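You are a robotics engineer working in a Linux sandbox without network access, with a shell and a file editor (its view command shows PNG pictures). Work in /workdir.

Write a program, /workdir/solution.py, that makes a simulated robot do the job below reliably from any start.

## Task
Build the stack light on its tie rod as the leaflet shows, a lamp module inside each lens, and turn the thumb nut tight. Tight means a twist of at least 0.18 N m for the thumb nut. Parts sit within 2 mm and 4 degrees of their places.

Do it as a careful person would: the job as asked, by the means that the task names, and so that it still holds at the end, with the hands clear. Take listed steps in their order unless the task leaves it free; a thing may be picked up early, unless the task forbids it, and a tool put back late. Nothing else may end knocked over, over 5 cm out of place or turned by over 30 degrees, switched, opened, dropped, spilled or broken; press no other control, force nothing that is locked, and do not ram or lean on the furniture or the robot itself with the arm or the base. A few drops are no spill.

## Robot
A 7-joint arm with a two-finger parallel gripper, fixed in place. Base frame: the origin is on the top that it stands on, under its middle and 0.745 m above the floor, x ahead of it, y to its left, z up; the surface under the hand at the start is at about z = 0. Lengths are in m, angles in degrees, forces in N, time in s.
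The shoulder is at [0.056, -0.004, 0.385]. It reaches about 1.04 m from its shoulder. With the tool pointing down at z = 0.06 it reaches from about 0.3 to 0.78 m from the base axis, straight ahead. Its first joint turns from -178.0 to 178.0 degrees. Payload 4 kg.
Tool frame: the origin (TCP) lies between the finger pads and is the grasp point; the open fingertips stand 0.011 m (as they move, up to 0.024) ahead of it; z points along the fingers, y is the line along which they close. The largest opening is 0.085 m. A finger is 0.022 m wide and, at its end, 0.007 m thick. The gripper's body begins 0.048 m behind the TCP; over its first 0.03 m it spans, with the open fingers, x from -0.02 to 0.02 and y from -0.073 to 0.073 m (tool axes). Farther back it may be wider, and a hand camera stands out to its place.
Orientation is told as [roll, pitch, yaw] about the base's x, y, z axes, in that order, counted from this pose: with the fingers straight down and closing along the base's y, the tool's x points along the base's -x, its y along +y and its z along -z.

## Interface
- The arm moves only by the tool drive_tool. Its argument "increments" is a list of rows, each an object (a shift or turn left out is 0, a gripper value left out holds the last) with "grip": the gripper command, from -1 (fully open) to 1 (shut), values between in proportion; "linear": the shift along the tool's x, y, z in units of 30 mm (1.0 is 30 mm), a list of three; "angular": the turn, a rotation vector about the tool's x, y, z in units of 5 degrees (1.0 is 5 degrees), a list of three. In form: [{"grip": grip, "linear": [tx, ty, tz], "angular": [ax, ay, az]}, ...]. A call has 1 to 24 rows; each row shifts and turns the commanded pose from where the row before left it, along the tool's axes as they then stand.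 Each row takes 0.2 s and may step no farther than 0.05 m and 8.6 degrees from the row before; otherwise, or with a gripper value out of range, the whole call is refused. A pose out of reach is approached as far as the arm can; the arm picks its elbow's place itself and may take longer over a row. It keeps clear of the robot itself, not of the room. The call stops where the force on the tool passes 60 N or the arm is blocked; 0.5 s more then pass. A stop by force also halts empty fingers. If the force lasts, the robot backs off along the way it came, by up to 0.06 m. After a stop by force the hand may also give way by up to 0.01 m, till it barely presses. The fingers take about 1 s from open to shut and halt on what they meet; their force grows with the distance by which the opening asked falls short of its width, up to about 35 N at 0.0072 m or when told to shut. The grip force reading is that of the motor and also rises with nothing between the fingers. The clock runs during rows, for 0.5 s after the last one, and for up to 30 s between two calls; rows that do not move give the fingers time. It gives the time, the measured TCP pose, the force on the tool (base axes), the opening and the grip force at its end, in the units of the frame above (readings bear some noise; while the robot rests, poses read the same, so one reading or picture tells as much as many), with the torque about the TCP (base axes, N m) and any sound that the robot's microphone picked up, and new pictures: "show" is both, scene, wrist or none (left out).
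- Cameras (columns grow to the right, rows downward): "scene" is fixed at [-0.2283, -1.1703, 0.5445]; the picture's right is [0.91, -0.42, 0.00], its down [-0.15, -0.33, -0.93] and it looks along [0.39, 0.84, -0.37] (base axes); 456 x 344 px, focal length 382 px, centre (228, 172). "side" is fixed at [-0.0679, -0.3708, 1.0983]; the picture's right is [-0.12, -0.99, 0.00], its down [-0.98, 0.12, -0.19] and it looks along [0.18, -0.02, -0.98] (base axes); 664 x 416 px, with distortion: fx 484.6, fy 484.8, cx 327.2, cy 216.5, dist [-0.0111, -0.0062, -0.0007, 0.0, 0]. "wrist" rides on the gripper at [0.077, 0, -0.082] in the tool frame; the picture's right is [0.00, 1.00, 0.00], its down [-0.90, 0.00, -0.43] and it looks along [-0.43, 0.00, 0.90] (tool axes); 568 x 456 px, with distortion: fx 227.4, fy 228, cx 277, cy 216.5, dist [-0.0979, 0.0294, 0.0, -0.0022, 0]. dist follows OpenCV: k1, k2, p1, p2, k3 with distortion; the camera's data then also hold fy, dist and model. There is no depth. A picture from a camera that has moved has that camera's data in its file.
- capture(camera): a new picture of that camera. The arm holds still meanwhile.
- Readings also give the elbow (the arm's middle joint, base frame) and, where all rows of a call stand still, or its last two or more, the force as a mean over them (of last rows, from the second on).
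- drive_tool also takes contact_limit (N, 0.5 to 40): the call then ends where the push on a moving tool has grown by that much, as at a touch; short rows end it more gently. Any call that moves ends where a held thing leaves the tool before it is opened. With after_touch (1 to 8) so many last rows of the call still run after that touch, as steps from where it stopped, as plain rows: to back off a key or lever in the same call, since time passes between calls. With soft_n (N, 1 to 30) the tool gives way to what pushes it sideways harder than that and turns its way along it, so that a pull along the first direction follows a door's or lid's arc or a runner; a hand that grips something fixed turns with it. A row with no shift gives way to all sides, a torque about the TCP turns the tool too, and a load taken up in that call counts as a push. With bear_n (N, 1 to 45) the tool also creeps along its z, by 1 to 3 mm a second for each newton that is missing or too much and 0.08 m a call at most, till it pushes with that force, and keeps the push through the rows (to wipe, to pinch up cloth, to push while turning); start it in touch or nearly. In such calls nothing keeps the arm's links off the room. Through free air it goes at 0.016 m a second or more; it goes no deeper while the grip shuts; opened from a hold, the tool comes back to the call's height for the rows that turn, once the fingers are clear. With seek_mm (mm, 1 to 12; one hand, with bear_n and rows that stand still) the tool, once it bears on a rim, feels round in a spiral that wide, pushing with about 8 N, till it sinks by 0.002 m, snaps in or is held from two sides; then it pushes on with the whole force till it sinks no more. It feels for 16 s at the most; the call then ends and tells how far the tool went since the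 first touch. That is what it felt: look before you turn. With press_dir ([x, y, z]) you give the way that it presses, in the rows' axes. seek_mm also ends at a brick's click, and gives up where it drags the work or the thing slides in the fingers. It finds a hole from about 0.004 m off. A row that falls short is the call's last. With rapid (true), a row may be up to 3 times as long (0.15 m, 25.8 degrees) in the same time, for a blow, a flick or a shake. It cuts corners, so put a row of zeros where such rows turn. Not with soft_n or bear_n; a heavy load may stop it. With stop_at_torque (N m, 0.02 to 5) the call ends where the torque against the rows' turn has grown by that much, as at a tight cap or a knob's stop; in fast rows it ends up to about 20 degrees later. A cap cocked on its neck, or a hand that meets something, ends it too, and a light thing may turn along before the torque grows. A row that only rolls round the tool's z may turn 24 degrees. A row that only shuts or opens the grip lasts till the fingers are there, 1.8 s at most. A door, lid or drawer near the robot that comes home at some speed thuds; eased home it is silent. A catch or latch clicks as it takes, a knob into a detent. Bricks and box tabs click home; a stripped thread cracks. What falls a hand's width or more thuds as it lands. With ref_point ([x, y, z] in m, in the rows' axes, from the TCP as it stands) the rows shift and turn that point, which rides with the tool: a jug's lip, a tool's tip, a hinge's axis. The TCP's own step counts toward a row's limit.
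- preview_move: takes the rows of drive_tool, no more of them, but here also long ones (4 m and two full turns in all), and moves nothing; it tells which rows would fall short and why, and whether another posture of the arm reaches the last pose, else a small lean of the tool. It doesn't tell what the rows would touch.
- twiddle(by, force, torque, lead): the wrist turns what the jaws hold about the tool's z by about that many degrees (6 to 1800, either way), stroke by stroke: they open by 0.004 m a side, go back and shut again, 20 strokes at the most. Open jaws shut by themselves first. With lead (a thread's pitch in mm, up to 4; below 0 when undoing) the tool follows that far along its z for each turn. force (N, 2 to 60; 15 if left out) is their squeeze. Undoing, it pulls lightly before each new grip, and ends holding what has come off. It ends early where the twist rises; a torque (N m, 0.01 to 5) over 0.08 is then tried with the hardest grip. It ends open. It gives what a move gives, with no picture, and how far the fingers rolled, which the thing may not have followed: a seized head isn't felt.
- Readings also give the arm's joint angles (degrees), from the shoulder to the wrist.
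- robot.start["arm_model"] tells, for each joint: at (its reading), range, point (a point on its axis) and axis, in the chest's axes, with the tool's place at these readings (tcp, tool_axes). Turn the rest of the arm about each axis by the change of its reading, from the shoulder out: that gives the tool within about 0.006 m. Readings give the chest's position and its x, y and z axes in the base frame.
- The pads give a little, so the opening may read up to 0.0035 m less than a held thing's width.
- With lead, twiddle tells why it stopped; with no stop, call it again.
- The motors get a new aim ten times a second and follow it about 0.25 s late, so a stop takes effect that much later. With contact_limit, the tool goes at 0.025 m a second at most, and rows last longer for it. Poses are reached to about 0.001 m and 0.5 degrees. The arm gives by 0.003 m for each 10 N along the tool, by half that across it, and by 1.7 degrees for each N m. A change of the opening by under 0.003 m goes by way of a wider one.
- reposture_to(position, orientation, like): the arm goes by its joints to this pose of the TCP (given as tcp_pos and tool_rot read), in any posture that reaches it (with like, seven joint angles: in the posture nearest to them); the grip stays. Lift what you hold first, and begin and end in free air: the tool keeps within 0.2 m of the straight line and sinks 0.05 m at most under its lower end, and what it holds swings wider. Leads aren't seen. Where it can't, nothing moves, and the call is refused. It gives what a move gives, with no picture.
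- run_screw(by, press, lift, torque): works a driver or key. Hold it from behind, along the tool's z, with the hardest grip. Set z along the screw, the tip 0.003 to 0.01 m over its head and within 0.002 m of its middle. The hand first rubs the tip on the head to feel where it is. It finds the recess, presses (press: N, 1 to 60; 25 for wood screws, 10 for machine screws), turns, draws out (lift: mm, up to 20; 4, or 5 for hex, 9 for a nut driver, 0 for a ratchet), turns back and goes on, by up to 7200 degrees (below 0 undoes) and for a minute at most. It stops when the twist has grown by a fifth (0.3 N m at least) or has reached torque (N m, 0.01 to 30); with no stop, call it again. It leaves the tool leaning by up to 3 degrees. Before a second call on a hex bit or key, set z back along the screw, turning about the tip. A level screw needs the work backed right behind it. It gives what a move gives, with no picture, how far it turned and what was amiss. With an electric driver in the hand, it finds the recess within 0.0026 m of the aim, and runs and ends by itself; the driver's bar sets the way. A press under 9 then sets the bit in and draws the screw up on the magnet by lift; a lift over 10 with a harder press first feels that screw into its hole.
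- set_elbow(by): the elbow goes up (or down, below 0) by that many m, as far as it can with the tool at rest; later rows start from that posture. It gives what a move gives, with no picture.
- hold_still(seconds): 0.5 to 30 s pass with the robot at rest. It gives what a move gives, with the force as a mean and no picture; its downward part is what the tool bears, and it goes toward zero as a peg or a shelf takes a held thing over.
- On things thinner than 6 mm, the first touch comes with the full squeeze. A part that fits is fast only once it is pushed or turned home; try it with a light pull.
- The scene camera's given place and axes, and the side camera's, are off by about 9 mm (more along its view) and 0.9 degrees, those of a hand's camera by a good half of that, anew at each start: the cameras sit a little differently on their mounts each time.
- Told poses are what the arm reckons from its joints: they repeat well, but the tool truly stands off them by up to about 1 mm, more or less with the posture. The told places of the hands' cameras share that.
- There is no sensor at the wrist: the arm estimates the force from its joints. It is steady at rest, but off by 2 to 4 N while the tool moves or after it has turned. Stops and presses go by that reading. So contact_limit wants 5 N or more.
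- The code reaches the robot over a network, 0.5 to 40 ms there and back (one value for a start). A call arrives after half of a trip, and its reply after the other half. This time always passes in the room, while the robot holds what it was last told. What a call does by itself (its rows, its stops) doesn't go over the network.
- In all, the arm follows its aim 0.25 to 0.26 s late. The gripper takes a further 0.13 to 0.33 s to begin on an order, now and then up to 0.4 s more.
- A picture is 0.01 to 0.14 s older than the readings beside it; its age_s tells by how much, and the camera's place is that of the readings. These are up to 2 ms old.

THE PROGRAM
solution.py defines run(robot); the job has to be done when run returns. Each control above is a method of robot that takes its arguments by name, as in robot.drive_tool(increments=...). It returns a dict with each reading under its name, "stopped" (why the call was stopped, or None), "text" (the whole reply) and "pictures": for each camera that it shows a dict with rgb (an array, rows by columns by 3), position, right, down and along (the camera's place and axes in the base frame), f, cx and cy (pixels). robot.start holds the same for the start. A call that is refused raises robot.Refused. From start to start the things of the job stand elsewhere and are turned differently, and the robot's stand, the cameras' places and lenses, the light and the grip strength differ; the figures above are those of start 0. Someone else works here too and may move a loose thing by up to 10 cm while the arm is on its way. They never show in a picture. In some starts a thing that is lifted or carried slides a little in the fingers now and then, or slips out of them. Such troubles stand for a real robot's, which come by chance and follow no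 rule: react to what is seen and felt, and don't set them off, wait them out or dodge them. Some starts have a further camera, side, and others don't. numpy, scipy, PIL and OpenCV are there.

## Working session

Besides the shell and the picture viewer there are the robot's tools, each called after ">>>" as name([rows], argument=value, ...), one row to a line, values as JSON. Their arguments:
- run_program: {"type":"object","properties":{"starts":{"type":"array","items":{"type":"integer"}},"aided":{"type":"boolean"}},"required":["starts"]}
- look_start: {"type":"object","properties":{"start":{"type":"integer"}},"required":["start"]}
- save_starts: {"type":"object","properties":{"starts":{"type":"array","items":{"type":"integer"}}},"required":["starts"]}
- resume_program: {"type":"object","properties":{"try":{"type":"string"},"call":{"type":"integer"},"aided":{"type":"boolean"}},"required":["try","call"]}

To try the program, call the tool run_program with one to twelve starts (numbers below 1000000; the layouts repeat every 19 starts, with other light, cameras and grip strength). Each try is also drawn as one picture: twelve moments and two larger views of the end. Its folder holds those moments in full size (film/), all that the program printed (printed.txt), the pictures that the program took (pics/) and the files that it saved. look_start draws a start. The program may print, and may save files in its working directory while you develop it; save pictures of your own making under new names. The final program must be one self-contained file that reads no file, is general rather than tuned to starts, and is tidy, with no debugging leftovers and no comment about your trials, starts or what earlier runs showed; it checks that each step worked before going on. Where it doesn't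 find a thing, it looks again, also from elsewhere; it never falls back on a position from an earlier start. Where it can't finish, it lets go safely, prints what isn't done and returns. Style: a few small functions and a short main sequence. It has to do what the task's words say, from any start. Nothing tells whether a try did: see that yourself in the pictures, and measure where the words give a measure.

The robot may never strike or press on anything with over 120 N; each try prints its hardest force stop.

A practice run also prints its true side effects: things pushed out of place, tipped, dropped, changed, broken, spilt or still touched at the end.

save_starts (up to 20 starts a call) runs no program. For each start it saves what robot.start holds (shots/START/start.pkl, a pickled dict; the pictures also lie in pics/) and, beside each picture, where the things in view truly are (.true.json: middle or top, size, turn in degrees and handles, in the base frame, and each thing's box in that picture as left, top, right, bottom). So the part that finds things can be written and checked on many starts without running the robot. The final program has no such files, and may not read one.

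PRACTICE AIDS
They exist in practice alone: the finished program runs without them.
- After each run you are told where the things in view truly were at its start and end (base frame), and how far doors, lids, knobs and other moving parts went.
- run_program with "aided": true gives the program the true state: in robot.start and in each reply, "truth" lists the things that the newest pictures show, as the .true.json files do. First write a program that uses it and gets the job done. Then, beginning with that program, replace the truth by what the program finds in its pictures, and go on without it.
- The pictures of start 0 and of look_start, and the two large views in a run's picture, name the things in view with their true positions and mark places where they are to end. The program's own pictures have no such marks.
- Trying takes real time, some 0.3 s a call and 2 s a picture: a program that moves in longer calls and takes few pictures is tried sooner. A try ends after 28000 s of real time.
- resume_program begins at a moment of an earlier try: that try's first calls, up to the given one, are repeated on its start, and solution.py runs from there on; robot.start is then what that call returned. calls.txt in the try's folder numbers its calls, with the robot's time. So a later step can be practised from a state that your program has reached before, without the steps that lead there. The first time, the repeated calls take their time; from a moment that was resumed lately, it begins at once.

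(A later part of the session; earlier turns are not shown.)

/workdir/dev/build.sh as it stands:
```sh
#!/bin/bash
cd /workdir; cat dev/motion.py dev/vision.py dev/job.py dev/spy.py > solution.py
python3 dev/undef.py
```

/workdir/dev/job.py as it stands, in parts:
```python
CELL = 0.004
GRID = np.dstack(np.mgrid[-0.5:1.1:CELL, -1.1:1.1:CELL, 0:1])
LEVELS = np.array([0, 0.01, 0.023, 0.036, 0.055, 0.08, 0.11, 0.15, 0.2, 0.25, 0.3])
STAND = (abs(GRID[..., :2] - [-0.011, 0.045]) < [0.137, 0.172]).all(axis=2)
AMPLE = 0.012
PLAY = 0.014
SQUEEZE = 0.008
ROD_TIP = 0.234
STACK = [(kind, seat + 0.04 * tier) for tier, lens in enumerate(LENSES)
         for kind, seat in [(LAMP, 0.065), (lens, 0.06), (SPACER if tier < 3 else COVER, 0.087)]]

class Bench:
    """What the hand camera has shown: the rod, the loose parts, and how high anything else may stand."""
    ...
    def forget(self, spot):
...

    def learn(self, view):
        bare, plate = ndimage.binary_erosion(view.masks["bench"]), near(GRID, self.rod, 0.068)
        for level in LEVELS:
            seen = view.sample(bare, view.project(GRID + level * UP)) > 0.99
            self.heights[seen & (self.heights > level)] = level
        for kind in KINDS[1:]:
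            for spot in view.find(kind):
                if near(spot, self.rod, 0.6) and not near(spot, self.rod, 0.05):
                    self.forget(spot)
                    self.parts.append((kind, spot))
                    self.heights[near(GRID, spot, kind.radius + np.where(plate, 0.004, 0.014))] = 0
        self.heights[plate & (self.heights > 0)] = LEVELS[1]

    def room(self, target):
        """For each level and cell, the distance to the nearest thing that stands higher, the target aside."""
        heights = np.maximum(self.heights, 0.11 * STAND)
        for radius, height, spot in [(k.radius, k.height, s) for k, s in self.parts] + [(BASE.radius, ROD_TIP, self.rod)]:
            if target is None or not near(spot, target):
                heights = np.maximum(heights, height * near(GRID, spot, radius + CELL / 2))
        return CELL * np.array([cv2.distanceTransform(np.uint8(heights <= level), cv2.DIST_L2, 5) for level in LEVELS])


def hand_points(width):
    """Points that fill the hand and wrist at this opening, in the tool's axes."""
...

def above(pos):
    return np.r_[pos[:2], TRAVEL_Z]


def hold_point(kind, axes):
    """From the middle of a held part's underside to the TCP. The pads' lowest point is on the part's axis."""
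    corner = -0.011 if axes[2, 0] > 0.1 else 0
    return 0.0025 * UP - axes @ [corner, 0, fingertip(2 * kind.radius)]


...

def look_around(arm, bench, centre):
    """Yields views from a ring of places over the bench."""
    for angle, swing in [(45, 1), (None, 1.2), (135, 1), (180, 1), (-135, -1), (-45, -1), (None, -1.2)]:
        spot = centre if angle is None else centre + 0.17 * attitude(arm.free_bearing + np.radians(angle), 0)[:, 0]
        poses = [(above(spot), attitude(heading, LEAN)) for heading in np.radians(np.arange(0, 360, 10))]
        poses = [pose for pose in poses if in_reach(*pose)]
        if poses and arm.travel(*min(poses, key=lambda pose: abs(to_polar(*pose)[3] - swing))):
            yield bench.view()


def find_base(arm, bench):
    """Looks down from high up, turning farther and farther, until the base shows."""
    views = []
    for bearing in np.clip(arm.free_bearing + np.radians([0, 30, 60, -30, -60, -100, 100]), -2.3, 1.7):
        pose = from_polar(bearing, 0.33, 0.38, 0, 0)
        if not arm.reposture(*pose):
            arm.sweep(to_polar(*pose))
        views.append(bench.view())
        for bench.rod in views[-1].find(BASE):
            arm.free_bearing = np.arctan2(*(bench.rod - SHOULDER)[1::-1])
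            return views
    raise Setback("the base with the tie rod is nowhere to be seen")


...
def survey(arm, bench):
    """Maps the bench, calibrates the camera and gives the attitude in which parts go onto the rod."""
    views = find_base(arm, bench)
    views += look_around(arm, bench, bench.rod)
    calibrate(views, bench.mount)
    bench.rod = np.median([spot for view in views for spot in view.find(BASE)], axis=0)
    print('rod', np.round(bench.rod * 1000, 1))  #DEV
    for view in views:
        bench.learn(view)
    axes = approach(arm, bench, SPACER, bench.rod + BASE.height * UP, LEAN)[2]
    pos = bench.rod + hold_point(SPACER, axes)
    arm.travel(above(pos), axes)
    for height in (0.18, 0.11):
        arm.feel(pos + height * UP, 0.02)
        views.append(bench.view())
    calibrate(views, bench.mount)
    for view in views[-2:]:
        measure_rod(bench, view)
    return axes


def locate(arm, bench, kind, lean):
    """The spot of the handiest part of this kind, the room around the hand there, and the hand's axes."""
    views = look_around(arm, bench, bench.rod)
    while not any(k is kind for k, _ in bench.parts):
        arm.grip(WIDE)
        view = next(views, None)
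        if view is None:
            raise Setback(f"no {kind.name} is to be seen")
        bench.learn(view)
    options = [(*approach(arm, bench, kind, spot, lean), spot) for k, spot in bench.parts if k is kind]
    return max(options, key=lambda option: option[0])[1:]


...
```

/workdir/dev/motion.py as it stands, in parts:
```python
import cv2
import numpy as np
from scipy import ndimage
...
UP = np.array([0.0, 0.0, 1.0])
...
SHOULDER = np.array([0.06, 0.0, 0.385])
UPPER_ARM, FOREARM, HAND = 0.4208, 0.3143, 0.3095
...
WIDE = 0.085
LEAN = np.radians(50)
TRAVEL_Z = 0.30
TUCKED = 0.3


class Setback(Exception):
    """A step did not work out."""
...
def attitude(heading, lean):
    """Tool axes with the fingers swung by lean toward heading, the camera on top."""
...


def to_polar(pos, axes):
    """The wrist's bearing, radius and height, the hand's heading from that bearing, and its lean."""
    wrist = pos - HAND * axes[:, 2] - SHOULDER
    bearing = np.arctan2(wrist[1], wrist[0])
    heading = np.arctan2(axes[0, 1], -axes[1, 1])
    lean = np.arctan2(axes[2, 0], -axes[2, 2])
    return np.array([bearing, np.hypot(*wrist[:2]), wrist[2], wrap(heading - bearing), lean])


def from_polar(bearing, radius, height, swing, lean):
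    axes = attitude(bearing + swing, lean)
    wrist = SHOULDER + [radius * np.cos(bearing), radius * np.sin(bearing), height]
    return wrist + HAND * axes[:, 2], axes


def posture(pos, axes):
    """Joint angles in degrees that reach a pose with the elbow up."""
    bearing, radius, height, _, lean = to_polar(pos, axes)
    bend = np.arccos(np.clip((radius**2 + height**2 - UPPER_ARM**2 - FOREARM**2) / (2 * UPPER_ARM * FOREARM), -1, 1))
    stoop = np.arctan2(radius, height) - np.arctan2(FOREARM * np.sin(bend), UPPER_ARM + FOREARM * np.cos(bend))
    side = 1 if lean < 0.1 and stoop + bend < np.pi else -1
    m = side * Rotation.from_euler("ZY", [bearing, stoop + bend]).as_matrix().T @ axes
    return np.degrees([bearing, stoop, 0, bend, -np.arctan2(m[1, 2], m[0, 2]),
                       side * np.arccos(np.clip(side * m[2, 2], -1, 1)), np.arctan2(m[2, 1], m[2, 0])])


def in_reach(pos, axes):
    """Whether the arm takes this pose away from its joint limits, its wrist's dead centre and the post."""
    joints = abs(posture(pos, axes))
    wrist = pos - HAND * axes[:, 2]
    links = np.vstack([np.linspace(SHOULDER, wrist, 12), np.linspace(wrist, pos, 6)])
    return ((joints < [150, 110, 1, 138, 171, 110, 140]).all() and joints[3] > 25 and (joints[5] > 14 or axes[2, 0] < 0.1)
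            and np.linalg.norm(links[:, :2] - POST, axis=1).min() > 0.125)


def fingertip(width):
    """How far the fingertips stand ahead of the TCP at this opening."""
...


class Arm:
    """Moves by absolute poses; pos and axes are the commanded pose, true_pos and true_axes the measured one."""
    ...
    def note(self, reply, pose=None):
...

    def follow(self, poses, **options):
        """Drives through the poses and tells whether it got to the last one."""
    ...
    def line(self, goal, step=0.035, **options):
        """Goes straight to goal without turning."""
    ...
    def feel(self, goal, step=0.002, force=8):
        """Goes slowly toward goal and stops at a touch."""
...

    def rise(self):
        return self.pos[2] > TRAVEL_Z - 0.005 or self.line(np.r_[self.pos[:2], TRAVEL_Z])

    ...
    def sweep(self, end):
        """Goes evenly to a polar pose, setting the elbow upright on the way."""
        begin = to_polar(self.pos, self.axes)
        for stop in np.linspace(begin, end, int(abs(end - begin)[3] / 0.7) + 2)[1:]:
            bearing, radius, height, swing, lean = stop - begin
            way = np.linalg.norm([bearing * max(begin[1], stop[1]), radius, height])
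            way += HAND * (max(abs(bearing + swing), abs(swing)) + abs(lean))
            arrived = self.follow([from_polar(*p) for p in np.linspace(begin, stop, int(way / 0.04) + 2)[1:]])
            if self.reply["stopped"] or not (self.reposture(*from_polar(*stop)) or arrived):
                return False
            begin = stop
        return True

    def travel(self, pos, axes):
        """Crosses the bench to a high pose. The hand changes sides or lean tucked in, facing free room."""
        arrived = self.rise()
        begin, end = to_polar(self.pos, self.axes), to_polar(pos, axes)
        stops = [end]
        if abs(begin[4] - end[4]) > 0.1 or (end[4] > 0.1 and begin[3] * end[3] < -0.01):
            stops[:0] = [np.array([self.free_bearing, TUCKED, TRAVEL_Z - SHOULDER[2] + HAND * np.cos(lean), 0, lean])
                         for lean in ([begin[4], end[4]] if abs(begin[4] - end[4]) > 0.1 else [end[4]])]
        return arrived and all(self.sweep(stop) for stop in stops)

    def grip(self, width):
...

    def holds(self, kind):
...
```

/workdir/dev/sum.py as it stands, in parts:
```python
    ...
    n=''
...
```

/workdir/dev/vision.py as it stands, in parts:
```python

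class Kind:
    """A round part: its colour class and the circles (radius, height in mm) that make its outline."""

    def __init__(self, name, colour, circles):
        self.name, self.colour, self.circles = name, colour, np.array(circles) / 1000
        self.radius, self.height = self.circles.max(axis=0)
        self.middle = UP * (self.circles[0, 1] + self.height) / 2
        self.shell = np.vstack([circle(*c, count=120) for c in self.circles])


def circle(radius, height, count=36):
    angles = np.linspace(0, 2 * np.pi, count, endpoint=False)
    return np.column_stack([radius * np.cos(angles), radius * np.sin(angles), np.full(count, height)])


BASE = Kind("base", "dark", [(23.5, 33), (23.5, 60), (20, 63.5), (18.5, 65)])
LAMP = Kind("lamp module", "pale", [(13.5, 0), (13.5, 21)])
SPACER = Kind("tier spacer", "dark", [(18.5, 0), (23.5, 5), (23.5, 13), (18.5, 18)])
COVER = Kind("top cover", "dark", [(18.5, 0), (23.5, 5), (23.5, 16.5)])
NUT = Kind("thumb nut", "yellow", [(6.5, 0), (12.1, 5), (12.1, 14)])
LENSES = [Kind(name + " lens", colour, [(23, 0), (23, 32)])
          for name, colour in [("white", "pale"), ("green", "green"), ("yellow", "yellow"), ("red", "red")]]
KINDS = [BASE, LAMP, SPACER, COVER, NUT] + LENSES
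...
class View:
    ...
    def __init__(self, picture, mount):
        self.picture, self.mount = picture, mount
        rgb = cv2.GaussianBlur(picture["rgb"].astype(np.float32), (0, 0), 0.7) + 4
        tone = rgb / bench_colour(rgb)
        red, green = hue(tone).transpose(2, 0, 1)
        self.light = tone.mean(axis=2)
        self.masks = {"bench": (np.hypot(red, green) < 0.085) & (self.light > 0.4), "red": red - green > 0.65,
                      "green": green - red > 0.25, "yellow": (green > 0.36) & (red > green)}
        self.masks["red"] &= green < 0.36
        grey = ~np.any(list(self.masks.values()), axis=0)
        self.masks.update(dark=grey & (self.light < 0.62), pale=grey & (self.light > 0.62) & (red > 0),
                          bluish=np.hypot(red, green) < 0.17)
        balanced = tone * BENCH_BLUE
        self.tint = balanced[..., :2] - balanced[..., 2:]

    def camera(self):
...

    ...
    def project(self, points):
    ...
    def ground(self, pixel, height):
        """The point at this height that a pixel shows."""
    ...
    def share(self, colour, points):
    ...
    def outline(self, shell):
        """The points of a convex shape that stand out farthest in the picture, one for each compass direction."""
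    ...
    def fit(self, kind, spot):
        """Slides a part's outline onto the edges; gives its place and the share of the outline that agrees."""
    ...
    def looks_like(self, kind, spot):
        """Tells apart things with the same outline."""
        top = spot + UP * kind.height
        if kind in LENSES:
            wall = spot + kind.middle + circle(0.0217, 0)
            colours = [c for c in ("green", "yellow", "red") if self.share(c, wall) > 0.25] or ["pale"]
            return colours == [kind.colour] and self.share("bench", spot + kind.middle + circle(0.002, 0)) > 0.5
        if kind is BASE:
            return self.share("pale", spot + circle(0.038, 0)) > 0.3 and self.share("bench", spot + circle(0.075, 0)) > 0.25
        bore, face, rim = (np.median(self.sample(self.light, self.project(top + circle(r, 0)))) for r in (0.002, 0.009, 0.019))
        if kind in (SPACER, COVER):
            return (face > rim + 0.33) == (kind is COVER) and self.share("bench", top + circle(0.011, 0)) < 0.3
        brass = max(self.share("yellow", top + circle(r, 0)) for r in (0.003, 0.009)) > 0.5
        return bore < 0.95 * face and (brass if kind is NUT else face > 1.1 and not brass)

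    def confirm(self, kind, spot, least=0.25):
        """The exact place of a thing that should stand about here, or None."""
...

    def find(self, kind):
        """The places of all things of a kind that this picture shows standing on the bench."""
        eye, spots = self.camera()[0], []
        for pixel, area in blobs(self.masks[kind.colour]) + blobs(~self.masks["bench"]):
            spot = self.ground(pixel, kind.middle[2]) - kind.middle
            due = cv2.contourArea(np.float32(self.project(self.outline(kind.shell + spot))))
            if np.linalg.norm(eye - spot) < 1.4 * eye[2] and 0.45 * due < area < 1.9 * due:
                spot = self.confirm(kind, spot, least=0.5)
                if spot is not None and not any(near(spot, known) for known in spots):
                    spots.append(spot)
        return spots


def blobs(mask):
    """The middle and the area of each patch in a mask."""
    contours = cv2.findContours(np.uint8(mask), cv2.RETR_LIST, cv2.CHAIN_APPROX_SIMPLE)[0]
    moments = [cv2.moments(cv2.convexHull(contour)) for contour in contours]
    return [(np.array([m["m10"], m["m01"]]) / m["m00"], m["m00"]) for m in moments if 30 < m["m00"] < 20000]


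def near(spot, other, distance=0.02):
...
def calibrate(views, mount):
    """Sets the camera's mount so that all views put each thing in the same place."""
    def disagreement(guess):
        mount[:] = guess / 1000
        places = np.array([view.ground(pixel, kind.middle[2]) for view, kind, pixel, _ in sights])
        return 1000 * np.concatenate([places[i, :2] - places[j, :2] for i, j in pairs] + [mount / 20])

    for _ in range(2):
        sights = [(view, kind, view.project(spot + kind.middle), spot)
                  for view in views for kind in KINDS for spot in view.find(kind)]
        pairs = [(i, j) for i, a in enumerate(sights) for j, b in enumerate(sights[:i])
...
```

View /workdir/pics/a.png

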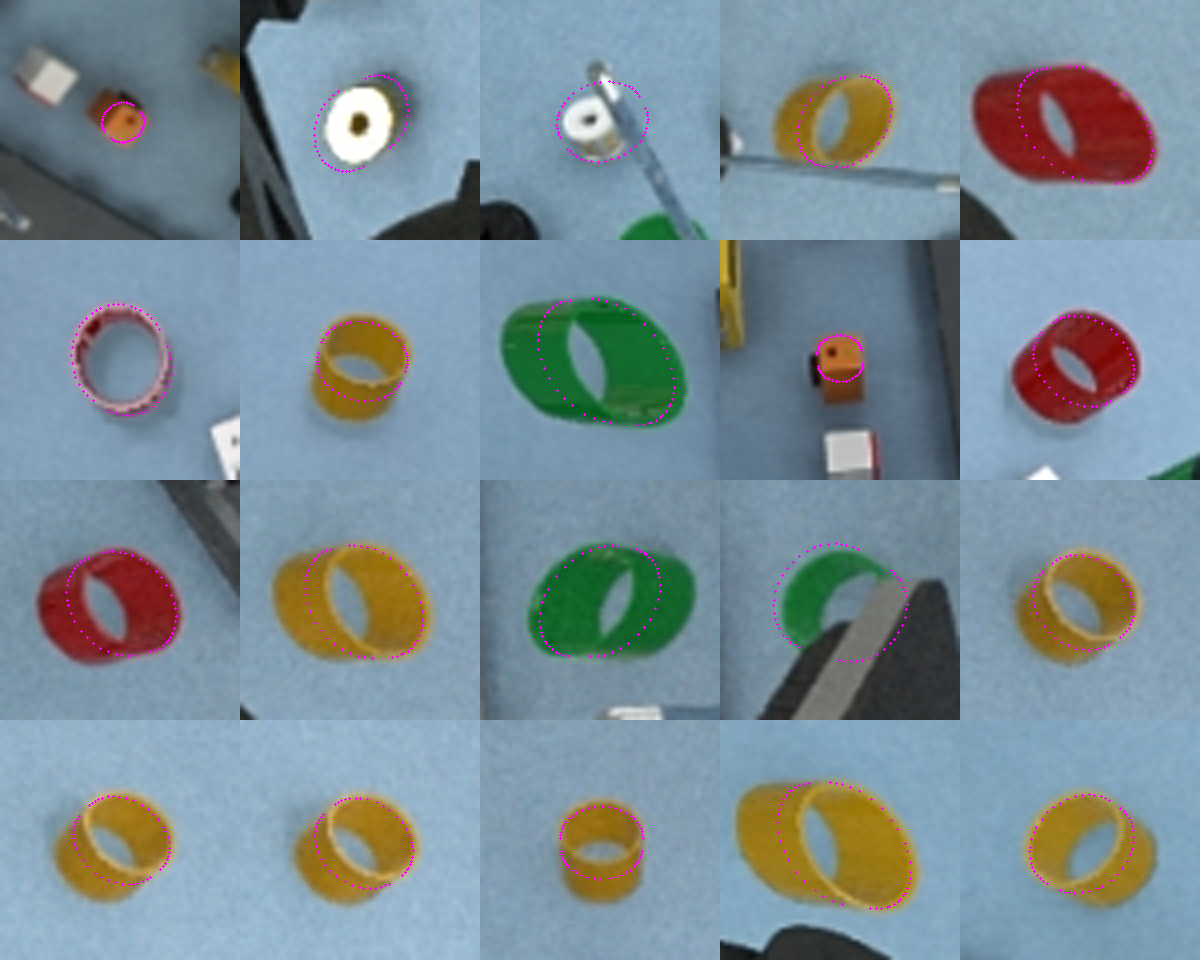

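```bash
cd /workdir; mkdir -p old; cp dev/motion.py dev/vision.py dev/job.py old/; python3 - <<'E'
import re
def sub(path,a,b):
    s=open(path).read(); assert s.count(a)==1,(a,s.count(a)); open(path,'w').write(s.replace(a,b))
def between(path,a,b,new):
    s=open(path).read(); i=s.index(a); j=s.index(b,i) if b else len(s); open(path,'w').write(s[:i]+new+s[j:])
open('dev/ed.py','w').write('''def sub(path,a,b):
    s=open(path).read(); assert s.count(a)==1,(a,s.count(a)); open(path,'w').write(s.replace(a,b))
def between(path,a,b,new):
    s=open(path).read(); i=s.index(a); j=s.index(b,i) if b else len(s); open(path,'w').write(s[:i]+new+s[j:])
M,V,J='dev/motion.py','dev/vision.py','dev/job.py'
''')
M,V,J='dev/motion.py','dev/vision.py','dev/job.py'
sub(M,'LEAN = np.radians(50)','LEAN, BACK_LEAN = np.radians([50, -40])')
sub(M,'TUCKED = 0.3\n','')
sub(M,'stoop + bend < np.pi else','stoop + bend < np.pi - lean else')
sub(M,'[150, 110, 1, 138, 171, 110, 140]','[150, 110, 1, 138, 177, 110, 140]')
between(M,'            stops[:0] = [np.array([self.free_bearing','        return arrived and all','''            stops[:0] = [self.tucked(lean) for lean in ([begin[4], end[4]] if abs(begin[4] - end[4]) > 0.1 else [end[4]])]
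''')
sub(M,'    def travel(self','''    def tucked(self, lean):
        radius = max(0.3, 0.25 - HAND * np.sin(lean))
        return np.array([self.free_bearing, radius, TRAVEL_Z - SHOULDER[2] + HAND * np.cos(lean), 0, lean])

    def travel(self''')
sub(M,'    def rise(self):','''    def seek(self, point):
        """Bears down and feels round until the held part sinks, then straightens the hand about that point of the tool."""
        axes = self.axes
        self.note(self.robot.drive_tool(increments=[{}] * 2, bear_n=8, seek_mm=5, press_dir=(-axes[2]).tolist()))
        self.follow([(self.pos + (self.axes - axes) @ point + 0.001 * UP, axes)])

    def rise(self):''')
between(V,'class Kind:','def circle','''class Kind:
    """A round part: its colour class, the circles (radius, height in mm) of its outline, and where its top points."""

    def __init__(self, name, colour, circles):
        self.name, self.colour, self.upright, self.up = name, colour, self, UP
        self.shell = np.vstack([circle(*c, count=120) for c in circles]) / 1000
        self.radius, _, self.height = self.shell.max(axis=0)
        self.middle = UP * (self.shell[0, 2] + self.height) / 2

    def turned(self, heading, tilt):
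        """The same part after a tumble."""
        kind, turn = copy.copy(self), Rotation.from_euler("ZY", [heading, tilt], degrees=True)
        shell = turn.apply(self.shell - self.middle)
        kind.middle, kind.height = -shell[:, 2].min() * UP, np.ptp(shell[:, 2])
        kind.shell, kind.up = shell + kind.middle, turn.apply(UP)
        return kind

    def tumbled(self):
        return [self.turned(heading, 90) for heading in range(0, 360, 15)] + [self.turned(0, 180)] * (self in (COVER, NUT))


''')
sub(M,'import cv2\n','import copy\n\nimport cv2\n')
between(V,'        self.masks = {"bench"','        grey = ','''        self.masks = {"bench": (np.hypot(red, green) < 0.085) & (self.light > 0.4), "red": red - green > 0.65,
                      "green": green - red > 0.25, "yellow": (green > 0.36) & (abs(red - green - 0.32) < 0.32)}
''')
between(V,'    def find(self, kind):','def blobs','''    def find(self, kinds):
        """The things of these kinds that the picture shows on the bench, each with its place."""
        eye, fits, things = self.camera()[0], [], []
        for kind in kinds:
            for pixel, area in blobs(self.masks[kind.colour]) + blobs(~self.masks["bench"]):
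                spot = self.ground(pixel, kind.middle[2]) - kind.middle
                due = cv2.contourArea(np.float32(self.project(self.outline(kind.shell + spot))))
                if np.linalg.norm(eye - spot) < 1.4 * eye[2] and 0.45 * due < area < 1.9 * due:
                    spot, agreement = self.fit(kind, spot)
                    if agreement > 0.5 and self.looks_like(kind, spot):
                        fits.append((agreement, kind, spot))
        for _, kind, spot in sorted(fits, key=lambda fit: -fit[0]):
            if not any(near(spot, s, max(kind.radius, k.radius) + 0.005) for k, s in things):
                things.append((kind, spot))
        return things


''')
sub(V,'''for view in views for kind in KINDS for spot in view.find(kind)]''','''for view in views for kind, spot in view.find(KINDS)]''')
sub(V,'''        if kind in LENSES:
            wall = spot + kind.middle + circle(0.0217, 0)
            colours = [c for c in ("green", "yellow", "red") if self.share(c, wall) > 0.25] or ["pale"]
            return colours == [kind.colour] and''','''        wall = spot + kind.middle + circle(0.0217, 0)
        colours = [c for c in ("green", "yellow", "red") if self.share(c, wall) > 0.25]
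        if kind in LENSES:
            return (colours or ["pale"]) == [kind.colour] and''')
sub(V,'''(kind is COVER) and self.share("bench", top + circle(0.011, 0)) < 0.3''','''(kind is COVER) and self.share("bench", top + circle(0.011, 0)) < 0.3 and not colours''')

between(J,'        for kind in KINDS[1:]:','        self.heights[plate &','''        for kind, spot in view.find(KINDS[1:]):
            if near(spot, self.rod, 0.6) and not near(spot, self.rod, 0.05):
                self.forget(spot)
                self.parts.append((kind, spot))
                self.heights[near(GRID, spot, kind.radius + np.where(plate, 0.004, 0.014))] = 0
''')
sub(J,'heights = np.maximum(self.heights, 0.11 * STAND)','heights = self.heights')
sub(J,'STAND = (abs(GRID[..., :2] - [-0.011, 0.045]) < [0.137, 0.172]).all(axis=2)','STAND_MIDDLE, STAND_HALF = [-0.01, 0.045, 0], [0.135, 0.17, 0.1]')
sub(J,'for bench.rod in views[-1].find(BASE):','for _, bench.rod in views[-1].find([BASE]):')
sub(J,'for spot in view.find(BASE)]','for _, spot in view.find([BASE])]')
between(J,'def hold_point','def look_around','''def hold_point(width, axes):
    """From the middle of a held part's underside to the TCP. The pads' lowest point is on the part's axis."""
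    return LIFT * UP - axes @ [-0.011 * np.sign(axes[2, 0].round(1)), 0, fingertip(width)]


def headings(kind, lean):
    """The headings from which a part can be gripped. A tumbled one has to come upright by a change of lean."""
    if abs(kind.up[2]) > 0.5:
        return np.radians(np.arange(0, 360, 5)) if lean or kind.up is UP else []
    heading = np.arctan2(kind.up[1], kind.up[0]) + np.pi * (lean > 0)
    return [heading] if kind.upright in (COVER, NUT) else [heading, heading + np.pi]


def approach(arm, bench, kind, spot, lean):
    """The best attitude for holding a part at this spot, and its merit: mostly the room around the hand."""
    room, hand, options = bench.room(spot), hand_points(2 * kind.radius + PLAY), [(-np.inf, None)]
    for heading in headings(kind, lean):
        axes = attitude(heading, lean)
        pos = spot + hold_point(2 * kind.radius, axes)
        if all(in_reach(p, axes) for p in np.linspace(pos, above(pos), 3)):
            points = pos + hand @ axes.T
            cells = np.clip(np.round((points - GRID[0, 0])[:, :2] / CELL).astype(int), 0, np.array(GRID.shape[:2]) - 1)
            gaps = np.minimum(room[np.searchsorted(LEVELS[1:], points[:, 2]), cells[:, 0], cells[:, 1]], AMPLE)
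            clashes = (gaps == 0).sum() + 3 * (abs(pos + OPEN_HAND @ axes.T - STAND_MIDDLE) < STAND_HALF).all(axis=1).sum()
            detour = abs(to_polar(pos, axes)[3] - to_polar(arm.pos, arm.axes)[3] * (lean > 0))
            cramp = 1 - min(abs(posture(pos, axes)[5]), 35) / 35
            repeats = sum(near(spot, s) and axes[:, 1] @ a[:, 1] > 0.95 for s, a in bench.tried)
            options.append((gaps.min() - 0.001 * clashes - 0.002 * detour - 0.004 * (cramp + repeats), axes))
    return max(options, key=lambda option: option[0])


''')
sub(J,'def above(pos):','OPEN_HAND = hand_points(WIDE)\n\n\ndef above(pos):')
sub(J,'SQUEEZE = 0.008','SQUEEZE = 0.008\nLIFT = 0.0025')
sub(J,'''BASE.height * UP, LEAN)[2]
    pos = bench.rod + hold_point(SPACER, axes)''','''BASE.height * UP, LEAN)[1]
    pos = bench.rod + hold_point(2 * SPACER.radius, axes)''')
between(J,'def locate',None,'''def choose(arm, bench, wanted, wanted_lean):
    """The handiest part of the wanted kind: how it lies, its spot, and the hand's lean and axes for it."""
    views = look_around(arm, bench, bench.rod)
    while not any(kind.upright is wanted for kind, _ in bench.parts):
        arm.grip(WIDE)
        view = next(views, None)
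        if view is None:
            raise Setback(f"no {wanted.name} is to be seen")
        bench.learn(view)
    options = [(*approach(arm, bench, kind, spot, lean), kind, spot, lean)
               for kind, spot in bench.parts if kind.upright is wanted for lean in (LEAN, 0)]
    merit, axes, kind, spot, lean = max(options, key=lambda o: o[0] + 0.011 * (o[2] is wanted and o[4] == wanted_lean))
    print('plan', kind.name, np.round(spot * 1000, 1), kind.up.round(1), round(lean, 1), merit)  #DEV
    if axes is None:
        raise Setback(f"the {kind.name} is out of reach")
    return kind, spot, axes


def go_over(arm, pos, axes):
    if not arm.travel(above(pos), axes):
        raise Setback("the arm was held up on its way")


def pick(arm, bench, wanted, lean):
    """Grips a part on the bench; gives how it lies and the middle of its underside in the tool's axes."""
    for _ in range(4):
        kind, spot, axes = choose(arm, bench, wanted, lean)
        hold = hold_point(2 * kind.radius, axes)
        if near(arm.pos, spot + hold, 0.01) and np.allclose(axes, arm.axes, atol=0.02):
            break
        go_over(arm, spot + hold, axes)
        view = bench.view()
        if view.confirm(kind, spot) is None:
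            bench.forget(spot)
        bench.learn(view)
    else:
        raise Setback(f"the {kind.name} does not stay in one place")
    bench.tried.append((spot, axes))
    arm.grip(2 * kind.radius + PLAY)
    arm.line(spot + hold + 0.055 * UP)
    view = bench.view()
    print('close', kind.name, np.round(view.fit(kind, spot)[0] * 1000, 1), view.fit(kind, spot)[1].round(2), view.bloat.round(2))  #DEV
    bench.forget(spot)
    spot = view.confirm(kind, spot)
    if spot is None:
        raise Setback(f"the {kind.name} is not where it was")
    arm.line(spot + hold + 0.048 * UP)
    arm.feel(spot + hold, 0.005)
    if arm.pos[2] > hold[2] + 0.005:
        raise Setback(f"the hand met something beside the {kind.name}")
    arm.grip(2 * kind.radius - SQUEEZE)
    if not arm.holds(kind):
        raise Setback(f"the fingers missed the {kind.name}")
    return kind, axes.T @ (spot - arm.true_pos) * [1, 0, 1]


def free_spots(bench):
    """Spots around the rod with the most bare bench about them."""
    room = np.where(near(GRID, bench.rod, 0.25), bench.room(None)[0], 0)[::12, ::12]
    return GRID[::12, ::12][room >= min(0.06, 0.8 * room.max())]


def set_down(arm, bench, kind):
    """Stands the held part on a free patch of the bench. A tumbled one is turned toward upright on the way."""
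    width, lean = 2 * kind.radius, to_polar(arm.pos, arm.axes)[4].round(1)
    load = (kind.shell - hold_point(width, arm.axes)) @ arm.axes
    if kind.up is not UP:
        lean = BACK_LEAN if lean > 0 else LEAN
    arm.rise()
    _, axes, spot = max([(*approach(arm, bench, kind.upright, spot, lean), spot) for spot in free_spots(bench)], key=lambda o: o[0])
    print('set down', kind.name, spot, lean, _)  #DEV
    if axes is None:
        raise Setback(f"there is no room to put the {kind.name} down")
    pos = spot - np.r_[(load @ axes.T).mean(axis=0)[:2], (np.vstack([load, hand_points(width)]) @ axes[2]).min() - 0.001]
    go_over(arm, pos, axes)
    if arm.line(pos + 0.04 * UP):
        arm.feel(pos, 0.005)
    arm.grip(width + PLAY)
    bench.parts.append((kind.upright, spot))


def fetch(arm, bench, wanted, lean):
    """Takes a part upright at this lean, after moving or turning it where it lies badly; gives the grasp."""
    for _ in range(5):
        kind, grasp = pick(arm, bench, wanted, lean)
        if kind is wanted and abs(to_polar(arm.pos, arm.axes)[4] - lean) < 0.1:
            return grasp
        set_down(arm, bench, kind)
    raise Setback(f"the {wanted.name} cannot be taken upright")


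def check_held(arm, bench, kind, grasp):  #DEV
    view = bench.view()  #DEV
    nominal = arm.true_pos + arm.true_axes @ grasp  #DEV
    spot, agreement = view.fit(kind, nominal)  #DEV
    A = attitude(to_polar(arm.pos, arm.axes)[[0, 3]].sum(), 0).T * [[1], [-1], [-1]]  #DEV
    print('held', kind.name, np.round(A @ (spot - nominal) * 1000, 1), round(agreement, 2), round(view.bloat, 2), 'TRUE', [(np.round(A @ (t['centre'] - nominal - kind.middle) * 1000).tolist(), t['tilt']) for t in arm.robot.truth or [] if t['name'] == kind.name and np.linalg.norm(t['centre'] - nominal) < 0.03])  #DEV


def slide_on(arm, bench, kind, seat, axes):
    """Fetches a part and lowers it over the rod until it rests at about its seat."""
    grasp = fetch(arm, bench, kind, LEAN * (axes[2, 0] > 0.1))
    pos = bench.rod - axes @ grasp
    go_over(arm, pos, axes)
    arm.line(pos + (ROD_TIP + 0.02) * UP, 0.02)
    check_held(arm, bench, kind, grasp)  #DEV
    for attempt in range(3):
        if attempt:
            arm.seek(grasp)
            pos[:2] = arm.pos[:2]
        if arm.pos[2] < pos[2] + seat + 0.01 or arm.feel(pos + (seat + 0.01) * UP, 0.01, force=14):
            arm.feel(pos + (seat - 0.004) * UP, force=10)
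        gap = arm.true_pos[2] - pos[2] - seat
        print('SEAT', kind.name, round(gap * 1000, 1), arm.opening)  #DEV
        if not arm.holds(kind):
            raise Setback(f"the {kind.name} slipped out of the fingers")
        if gap < 0.0015:
            break
        check_held(arm, bench, kind, grasp)  #DEV
    if gap > 0.01:
        raise Setback(f"the {kind.name} does not go down to its seat")


def tighten(arm):
    """Runs the nut down and turns it tight. Where the pads slip on it first, it gets a last turn in the hardest grip."""
    for _ in range(7):
        arm.note(arm.robot.twiddle(by=1800, force=15, torque=0.25, lead=1.0))
        why = arm.reply["stopped"] or ""
        print('twiddle', why, arm.pos[2])  #DEV
        if "torque asked" in why:
            return
        for twist in re.findall(r"([\\d.]+) N m", why):
            arm.grip(0)
            arm.follow([(arm.pos, arm.axes @ Rotation.from_euler("z", a, degrees=True).as_matrix()) for a in range(4, 94, 4)])
            arm.grip(2 * NUT.radius + PLAY)
            if float(twist) > TIGHT:
                return
    raise Setback("the thumb nut does not come tight")


def press_home(arm, bench, kind, seat):
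    """Presses on the stack with a fingertip on each side of the rod; gives how far the part's top stands above its due height."""
    if not near(arm.pos, bench.rod, 0.02):
        go_over(arm, bench.rod + hold_point(0, bench.rod_axes), bench.rod_axes)
    width = 2 * kind.radius - PLAY
    pos = bench.rod + (seat + kind.height - LIFT) * UP + hold_point(width, arm.axes)
    arm.grip(2 * kind.radius + PLAY)
    arm.feel(pos + 0.012 * UP, 0.01, force=14)
    arm.grip(width)
    arm.feel(pos - 0.008 * UP)
    gap = arm.true_pos[2] - pos[2]
    print('PRESS', kind.name, round(gap * 1000, 1))  #DEV
    arm.line(arm.pos - 0.04 * arm.axes[:, 2])
    return gap


def take_off(arm, bench, kind, height):
    """Takes a part that sits too high off the rod again."""
    pos = bench.rod + height * UP + hold_point(2 * kind.radius, arm.axes)
    arm.grip(WIDE)
    arm.feel(pos + (kind.height + 0.012) * UP, 0.01)
    arm.feel(pos, 0.005)
    arm.grip(2 * kind.radius - SQUEEZE)
    if kind is NUT and arm.axes[2, 0] < 0.1:
        arm.note(arm.robot.twiddle(by=-1800, force=30, lead=-1.0))
    empty_hand(arm, bench, kind)


def empty_hand(arm, bench, kind):
    """Puts down what the hand still holds, and looks at the bench from above."""
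    if arm.holds(kind) and arm.feel(above(arm.pos), 0.01, force=25):
        set_down(arm, bench, kind)
    arm.grip(2 * kind.radius + PLAY)
    arm.rise()
    arm.grip(WIDE)
    bench.learn(bench.view())


def attempt(step, arm, *details):
    """Runs a step and tells whether it went through."""
    try:
        step(arm, *details)
    except (Setback, arm.robot.Refused) as setback:
        print("SETBACK", setback)
        return False
    return True


def mount(arm, bench, kind, seat):
    """Puts a part in its place on the rod, trying again until a touch shows that it is there."""
    for _ in range(6):
        if kind is NUT:
            placed = attempt(slide_on, arm, bench, kind, NUT_START, attitude(arm.free_bearing, 0)) and attempt(tighten, arm)
        else:
            placed = attempt(slide_on, arm, bench, kind, seat, bench.rod_axes)
        if not placed:
            attempt(empty_hand, arm, bench, kind)
        gap = press_home(arm, bench, kind, seat)
        if gap > 0.002:
            attempt(take_off, arm, bench, kind, seat + gap)
        elif gap > -0.005:
            return
    raise Setback(f"the {kind.name} is not in its place")


def run(robot):
    arm, bench = Arm(robot), Bench(robot)
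    bench.rod_axes = survey(arm, bench)
    for kind, seat in STACK:
        mount(arm, bench, kind, seat)
    arm.rise()
''')
sub(J,'0.087)]]','0.087)]] + [(NUT, 0.223)]\nNUT_START = 0.229\nTIGHT = 0.18')
sub(M,'import copy\n','import copy\nimport re\n')
E
dev/build.sh
cat > dev/res.py <<'E'


def true_part(bench, kind, spot):
    t = min((t for t in bench.robot.truth if t['name'] == kind.name), key=lambda t: np.linalg.norm(t['centre'] - spot))
    print('TRUTH', t)
    return t


def show(arm, bench, kind, spot):
    arm.rise(); arm.grip(WIDE)
    for lean in (0, LEAN):
        axes = approach(arm, bench, kind, spot, lean)[1]
        pos = spot + hold_point(2 * kind.radius, axes)
        go_over(arm, pos, axes); bench.view()
        arm.line(pos + 0.06 * UP); bench.view()
    return true_part(bench, kind, spot)


def grab(arm, bench, kind, spot, lean):
    axes = approach(arm, bench, kind, spot, lean)[1]
    pos = spot + hold_point(2 * kind.radius, axes)
    go_over(arm, pos, axes); arm.grip(2 * kind.radius + PLAY); arm.line(pos + 0.055 * UP); arm.feel(pos, 0.005); arm.grip(2 * kind.radius - SQUEEZE)
    bench.forget(spot)


def run(robot):
    arm, bench = Arm(robot), Bench(robot)
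    bench.rod_axes = survey(arm, bench)
    for kind in (LAMP, COVER, NUT, LENSES[0], SPACER):
        pick(arm, bench, kind, LEAN)
        fake = copy.copy(kind); fake.up = UP.copy()
        set_down(arm, bench, fake)
        heading = np.degrees(to_polar(arm.pos, arm.axes)[[0, 3]].sum()); spot = bench.parts[-1][1]
        print('top points to', heading)
        t = show(arm, bench, kind, spot)
        arm.rise()
    list(look_around(arm, bench, bench.rod))
E
cat dev/motion.py dev/vision.py dev/job.py dev/res.py dev/spy.py > solution.py
```

```text
unused set()
```

>>> run_program(starts=[6,5], aided=true)

```text
start 6: the program ran to its end; ended at 126 s after 69 calls; force stops 0; side effects: none; picture: runs/028_start6/film.png
truly, at the start (base frame, m): lamp module middle [0.398, -0.112, 0.011], turned 149.0 degrees; white lens middle [0.327, -0.281, 0.016], turned -108.0 degrees; tier spacer middle [0.391, 0.116, 0.009], turned 170.0 degrees; lamp module middle [0.408, -0.019, 0.011], turned -130.0 degrees; green lens middle [0.779, -0.271, 0.016], turned 96.0 degrees; tier spacer middle [0.361, -0.2, 0.009], turned -52.0 degrees; lamp module middle [0.336, -0.028, 0.011], turned -124.0 degrees; yellow lens middle [0.568, -0.337, 0.016], turned 85.0 degrees; tier spacer middle [0.63, -0.259, 0.009], turned -37.0 degrees; lamp module middle [0.558, 0.061, 0.011], turned -117.0 degrees; red lens middle [0.601, -0.025, 0.016], turned -147.0 degrees; top cover middle [0.305, -0.118, 0.009], turned -129.0 degrees; thumb nut middle [0.479, -0.264, 0.007], turned 119.0 degrees; stack light leaflet middle [0.713, 0.092, 0.133], turned -45.0 degrees
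truly, at the end (base frame, m): lamp module middle [0.768, -0.239, 0.012], turned -119.0 degrees; white lens middle [0.327, -0.281, 0.016], turned -108.0 degrees; tier spacer middle [0.391, 0.116, 0.009], turned 170.0 degrees; lamp module middle [0.408, -0.019, 0.011], turned -130.0 degrees; green lens middle [0.78, -0.274, 0.016], turned 96.0 degrees; tier spacer middle [0.361, -0.2, 0.009], turned -52.0 degrees; lamp module middle [0.336, -0.028, 0.011], turned -124.0 degrees; yellow lens middle [0.568, -0.337, 0.016], turned 85.0 degrees; tier spacer middle [0.63, -0.259, 0.009], turned -37.0 degrees; lamp module middle [0.558, 0.061, 0.011], turned -117.0 degrees; red lens middle [0.601, -0.025, 0.016], turned -147.0 degrees; top cover middle [0.305, -0.118, 0.009], turned -129.0 degrees; thumb nut middle [0.479, -0.264, 0.007], turned 119.0 degrees; stack light leaflet middle [0.713, 0.092, 0.133], turned -45.0 degrees

start 5: the program ran to its end; ended at 350 s after 213 calls; force stops 0; side effects: none; picture: runs/028_start5/film.png
truly, at the start (base frame, m): lamp module middle [0.349, -0.553, 0.011], turned -102.0 degrees; white lens middle [0.195, -0.596, 0.016], turned 49.0 degrees; tier spacer middle [0.39, -0.397, 0.009], turned -69.0 degrees; lamp module middle [0.279, -0.561, 0.011], turned -74.0 degrees; green lens middle [0.408, -0.62, 0.016], turned -95.0 degrees; tier spacer middle [0.183, -0.424, 0.009], turned 95.0 degrees; lamp module middle [0.206, -0.241, 0.011], turned -126.0 degrees; yellow lens middle [0.08, -0.644, 0.016], turned 134.0 degrees; tier spacer middle [0.293, -0.653, 0.009], turned -179.0 degrees; lamp module middle [0.221, -0.346, 0.011], turned 154.0 degrees; red lens middle [0.199, -0.807, 0.016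], turned 7.0 degrees; top cover middle [0.31, -0.369, 0.009], turned -117.0 degrees; thumb nut middle [0.064, -0.448, 0.007], turned 174.0 degrees
truly, at the end (base frame, m): lamp module middle [0.028, -0.368, 0.011], turned -99.0 degrees; white lens middle [0.257, -0.479, 0.077], turned 160.0 degrees; tier spacer middle [0.39, -0.397, 0.009], turned -69.0 degrees; lamp module middle [0.279, -0.561, 0.011], turned -74.0 degrees; green lens middle [0.408, -0.62, 0.016], turned -95.0 degrees; tier spacer middle [0.183, -0.424, 0.009], turned 95.0 degrees; lamp module middle [0.206, -0.241, 0.011], turned -126.0 degrees; yellow lens middle [0.08, -0.644, 0.016], turned 134.0 degrees; tier spacer middle [0.293, -0.653, 0.009], turned -179.0 degrees; lamp module middle [0.221, -0.346, 0.011], turned 154.0 degrees; red lens middle [0.199, -0.807, 0.016], turned 7.0 degrees; top cover middle [0.122, -0.33, 0.009], turned -112.0 degrees; thumb nut middle [0.078, -0.417, 0.007], turned -150.0 degrees; stack light leaflet middle [0.577, -0.547, 0.133], turned -92.0 degrees
```

```bash
cd /workdir; python3 dev/sum.py 028; grep -hE "^(TRUTH|top points|plan|  File|Setback)|REFUSED|STOP" runs/028_start*/printed.txt | cut -c1-200
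```

```text
== runs/028_start5
  max|q| [109  77  32 137 122 113  68] seats [] gaps [8, 12, 12, 12] refused 0
   56 set down lamp module [ 0.028 -0.38   0.   ] -0.6981317007977318 0.01199577214540163
   103 set down top cover [ 0.124 -0.332  0.   ] -0.6981317007977318 0.011762394043165262
   152 set down thumb nut [ 0.076 -0.428  0.   ] -0.6981317007977318 0.011595165343033604
   208 set down white lens [ 0.364 -0.284  0.   ] -0.6981317007977318 0.010886256851463497
   213 #213 set_down/go_over/travel/sweep t350.0 p[213.7 -396.2 211.1] F[-0.4 -2.5 -0.6] o38.3 g0 q[-70 24 -1 120 2 23 -1] STOP {'heard': 'thud', 'stopped in row 9': 'the held thing left the tool; the commanded pose is now the measured o
   213 CRASH Traceback (most recent call last):
== runs/028_start6
  max|q| [ 73  72  29 137 133  83  55] seats [] gaps [11, 12] refused 0
   62 set down lamp module [0.316 0.052 0.   ] -0.6981317007977318 0.011046070319704861
   69 #69 set_down/go_over/travel/sweep t126.0 p[450.2 -129.4 211.0] F[-0.7 -1.5 -1.7] o19.2 g0 q[-18 25 0 118 0 29 0] STOP {'heard': 'thud', 'stopped in row 9': 'the held thing left the tool; the commanded pose is now the measured one'
   69 CRASH Traceback (most recent call last):
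plan lamp module [ 349.2 -554.3    0. ] [0. 0. 1.] 0.9 0.011659188602174513
plan lamp module [ 349.4 -554.2    0. ] [0. 0. 1.] 0.9 0.011999354118539828
top points to -95.00000000000001
TRUTH {'name': 'lamp module', 'centre': [0.028, -0.368, 0.011], 'size': [0.027, 0.027, 0.021], 'yaw': -99.0, 'tilt': 0, 'foot_top_z': [0.0, 0.021]}
plan top cover [ 310.8 -370.2   -0. ] [0. 0. 1.] 0.9 0.011939537369564051
plan top cover [ 310.2 -370.1   -0. ] [0. 0. 1.] 0.9 0.011999645510740016
top points to -90.00000000000001
TRUTH {'name': 'top cover', 'centre': [0.122, -0.33, 0.009], 'size': [0.047, 0.047, 0.017], 'yaw': -112.0, 'tilt': 0, 'foot_top_z': [0.0, 0.017]}
plan thumb nut [  62.8 -449.3    0. ] [0. 0. 1.] 0.9 0.011732874147064514
plan thumb nut [  64.3 -449.3    0. ] [0. 0. 1.] 0.9 0.01199381977040687
top points to -105.00000000000001
TRUTH {'name': 'thumb nut', 'centre': [0.078, -0.417, 0.007], 'size': [0.026, 0.026, 0.014], 'yaw': -150.0, 'tilt': 0, 'foot_top_z': [0.0, 0.014]}
plan white lens [ 195.  -596.9    0. ] [0. 0. 1.] 0.9 0.007821196797401569
plan white lens [ 195.4 -596.6    0. ] [0. 0. 1.] 0.9 0.011756574188200824
plan white lens [ 195.  -596.6    0. ] [0. 0. 1.] 0.9 0.011998181535696888
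#213 set_down/go_over/travel/sweep t350.0 p[213.7 -396.2 211.1] F[-0.4 -2.5 -0.6] o38.3 g0 q[-70 24 -1 120 2 23 -1] STOP {'heard': 'thud', 'stopped in row 9': 'the held thing left the tool; the comman
  File "solution.py", line 781, in run
  File "solution.py", line 747, in run
  File "solution.py", line 579, in set_down
  File "solution.py", line 525, in go_over
plan lamp module [ 398.9 -112.     0. ] [0. 0. 1.] 0.9 0.011280387540895505
plan lamp module [ 398.8 -112.3    0. ] [0. 0. 1.] 0.9 0.011998327880437896
#69 set_down/go_over/travel/sweep t126.0 p[450.2 -129.4 211.0] F[-0.7 -1.5 -1.7] o19.2 g0 q[-18 25 0 118 0 29 0] STOP {'heard': 'thud', 'stopped in row 9': 'the held thing left the tool; the commanded
  File "solution.py", line 781, in run
  File "solution.py", line 747, in run
  File "solution.py", line 579, in set_down
  File "solution.py", line 525, in go_over
```

```bash
cd /workdir; python3 - <<'E'
exec(open('dev/ed.py').read())
sub(M,'''"""The wrist's bearing, radius and height, the hand's heading from that bearing, and its lean."""''','''"""The wrist's bearing and radius, the TCP's height, the hand's heading from that bearing, and its lean."""''')
sub(M,'np.hypot(*wrist[:2]), wrist[2], wrap','np.hypot(*wrist[:2]), pos[2], wrap')
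sub(M,'''    wrist = SHOULDER + [radius * np.cos(bearing), radius * np.sin(bearing), height]
    return wrist + HAND * axes[:, 2], axes''','''    wrist = SHOULDER[:2] + [radius * np.cos(bearing), radius * np.sin(bearing)]
    return np.r_[wrist + HAND * axes[:2, 2], height], axes''')
sub(M,'''    bearing, radius, height, _, lean = to_polar(pos, axes)
''','''    bearing, radius, _, _, lean = to_polar(pos, axes)
    height = pos[2] + HAND * np.cos(lean) - SHOULDER[2]
''')
between(M,'    def tucked','    def travel','')
sub(M,'''            stops[:0] = [self.tucked(lean) for lean in (''','''            stops[:0] = [np.array([self.free_bearing, max(0.3, 0.25 - HAND * np.sin(lean)), TRAVEL_Z, 0, lean])
                         for lean in (''')
sub(M,'abs(swing)) + abs(lean))','abs(swing)) + 1.3 * abs(lean))')
sub(J,'from_polar(bearing, 0.33, 0.38, 0, 0)','from_polar(bearing, 0.33, 0.455, 0, 0)')
E
cat dev/motion.py dev/vision.py dev/job.py dev/res.py dev/spy.py > solution.py
```

```text
(no output)
```

>>> run_program(starts=[6,5], aided=true)

```text
start 6: the program ran to its end; ended at 142 s after 77 calls; force stops 0; side effects: none; picture: runs/029_start6/film.png
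truly, at the start (base frame, m): lamp module middle [0.398, -0.112, 0.011], turned 149.0 degrees; white lens middle [0.327, -0.281, 0.016], turned -108.0 degrees; tier spacer middle [0.391, 0.116, 0.009], turned 170.0 degrees; lamp module middle [0.408, -0.019, 0.011], turned -130.0 degrees; green lens middle [0.779, -0.271, 0.016], turned 96.0 degrees; tier spacer middle [0.361, -0.2, 0.009], turned -52.0 degrees; lamp module middle [0.336, -0.028, 0.011], turned -124.0 degrees; yellow lens middle [0.568, -0.337, 0.016], turned 85.0 degrees; tier spacer middle [0.63, -0.259, 0.009], turned -37.0 degrees; lamp module middle [0.558, 0.061, 0.011], turned -117.0 degrees; red lens middle [0.601, -0.025, 0.016], turned -147.0 degrees; top cover middle [0.305, -0.118, 0.009], turned -129.0 degrees; thumb nut middle [0.479, -0.264, 0.007], turned 119.0 degrees; stack light leaflet middle [0.713, 0.092, 0.133], turned -45.0 degrees
truly, at the end (base frame, m): lamp module middle [0.316, 0.053, 0.013], turned -30.0 degrees; white lens middle [0.327, -0.281, 0.016], turned -108.0 degrees; tier spacer middle [0.391, 0.116, 0.009], turned 170.0 degrees; lamp module middle [0.408, -0.019, 0.011], turned -130.0 degrees; green lens middle [0.779, -0.271, 0.016], turned 96.0 degrees; tier spacer middle [0.361, -0.2, 0.009], turned -52.0 degrees; lamp module middle [0.336, -0.028, 0.011], turned -124.0 degrees; yellow lens middle [0.568, -0.337, 0.016], turned 85.0 degrees; tier spacer middle [0.63, -0.259, 0.009], turned -37.0 degrees; lamp module middle [0.558, 0.061, 0.011], turned -117.0 degrees; red lens middle [0.601, -0.025, 0.016], turned -147.0 degrees; top cover middle [0.305, -0.118, 0.009], turned -129.0 degrees; thumb nut middle [0.479, -0.264, 0.007], turned 119.0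 degrees; stack light leaflet middle [0.713, 0.092, 0.133], turned -45.0 degrees

start 5: the program ran to its end; ended at 519 s after 330 calls; force stops 0; side effects: none; picture: runs/029_start5/film.png
truly, at the start (base frame, m): lamp module middle [0.349, -0.553, 0.011], turned -102.0 degrees; white lens middle [0.195, -0.596, 0.016], turned 49.0 degrees; tier spacer middle [0.39, -0.397, 0.009], turned -69.0 degrees; lamp module middle [0.279, -0.561, 0.011], turned -74.0 degrees; green lens middle [0.408, -0.62, 0.016], turned -95.0 degrees; tier spacer middle [0.183, -0.424, 0.009], turned 95.0 degrees; lamp module middle [0.206, -0.241, 0.011], turned -126.0 degrees; yellow lens middle [0.08, -0.644, 0.016], turned 134.0 degrees; tier spacer middle [0.293, -0.653, 0.009], turned -179.0 degrees; lamp module middle [0.221, -0.346, 0.011], turned 154.0 degrees; red lens middle [0.199, -0.807, 0.016], turned 7.0 degrees; top cover middle [0.31, -0.369, 0.009], turned -117.0 degrees; thumb nut middle [0.064, -0.448, 0.007], turned 174.0 degrees
truly, at the end (base frame, m): lamp module middle [0.03, -0.379, 0.014], turned 175.0 degrees; white lens middle [0.366, -0.285, 0.023], turned 0.0 degrees; tier spacer middle [0.404, -0.377, 0.023], turned 160.0 degrees; lamp module middle [0.279, -0.561, 0.011], turned -74.0 degrees; green lens middle [0.408, -0.62, 0.016], turned -95.0 degrees; tier spacer middle [0.183, -0.424, 0.009], turned 95.0 degrees; lamp module middle [0.206, -0.241, 0.011], turned -126.0 degrees; yellow lens middle [0.08, -0.644, 0.016], turned 134.0 degrees; tier spacer middle [0.293, -0.653, 0.009], turned -179.0 degrees; lamp module middle [0.221, -0.346, 0.011], turned 154.0 degrees; red lens middle [0.199, -0.807, 0.016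], turned 7.0 degrees; top cover middle [0.122, -0.334, 0.024], turned -177.0 degrees; thumb nut middle [0.031, -0.476, 0.013], turned -139.0 degrees; stack light leaflet middle [0.577, -0.547, 0.133], turned -92.0 degrees
```

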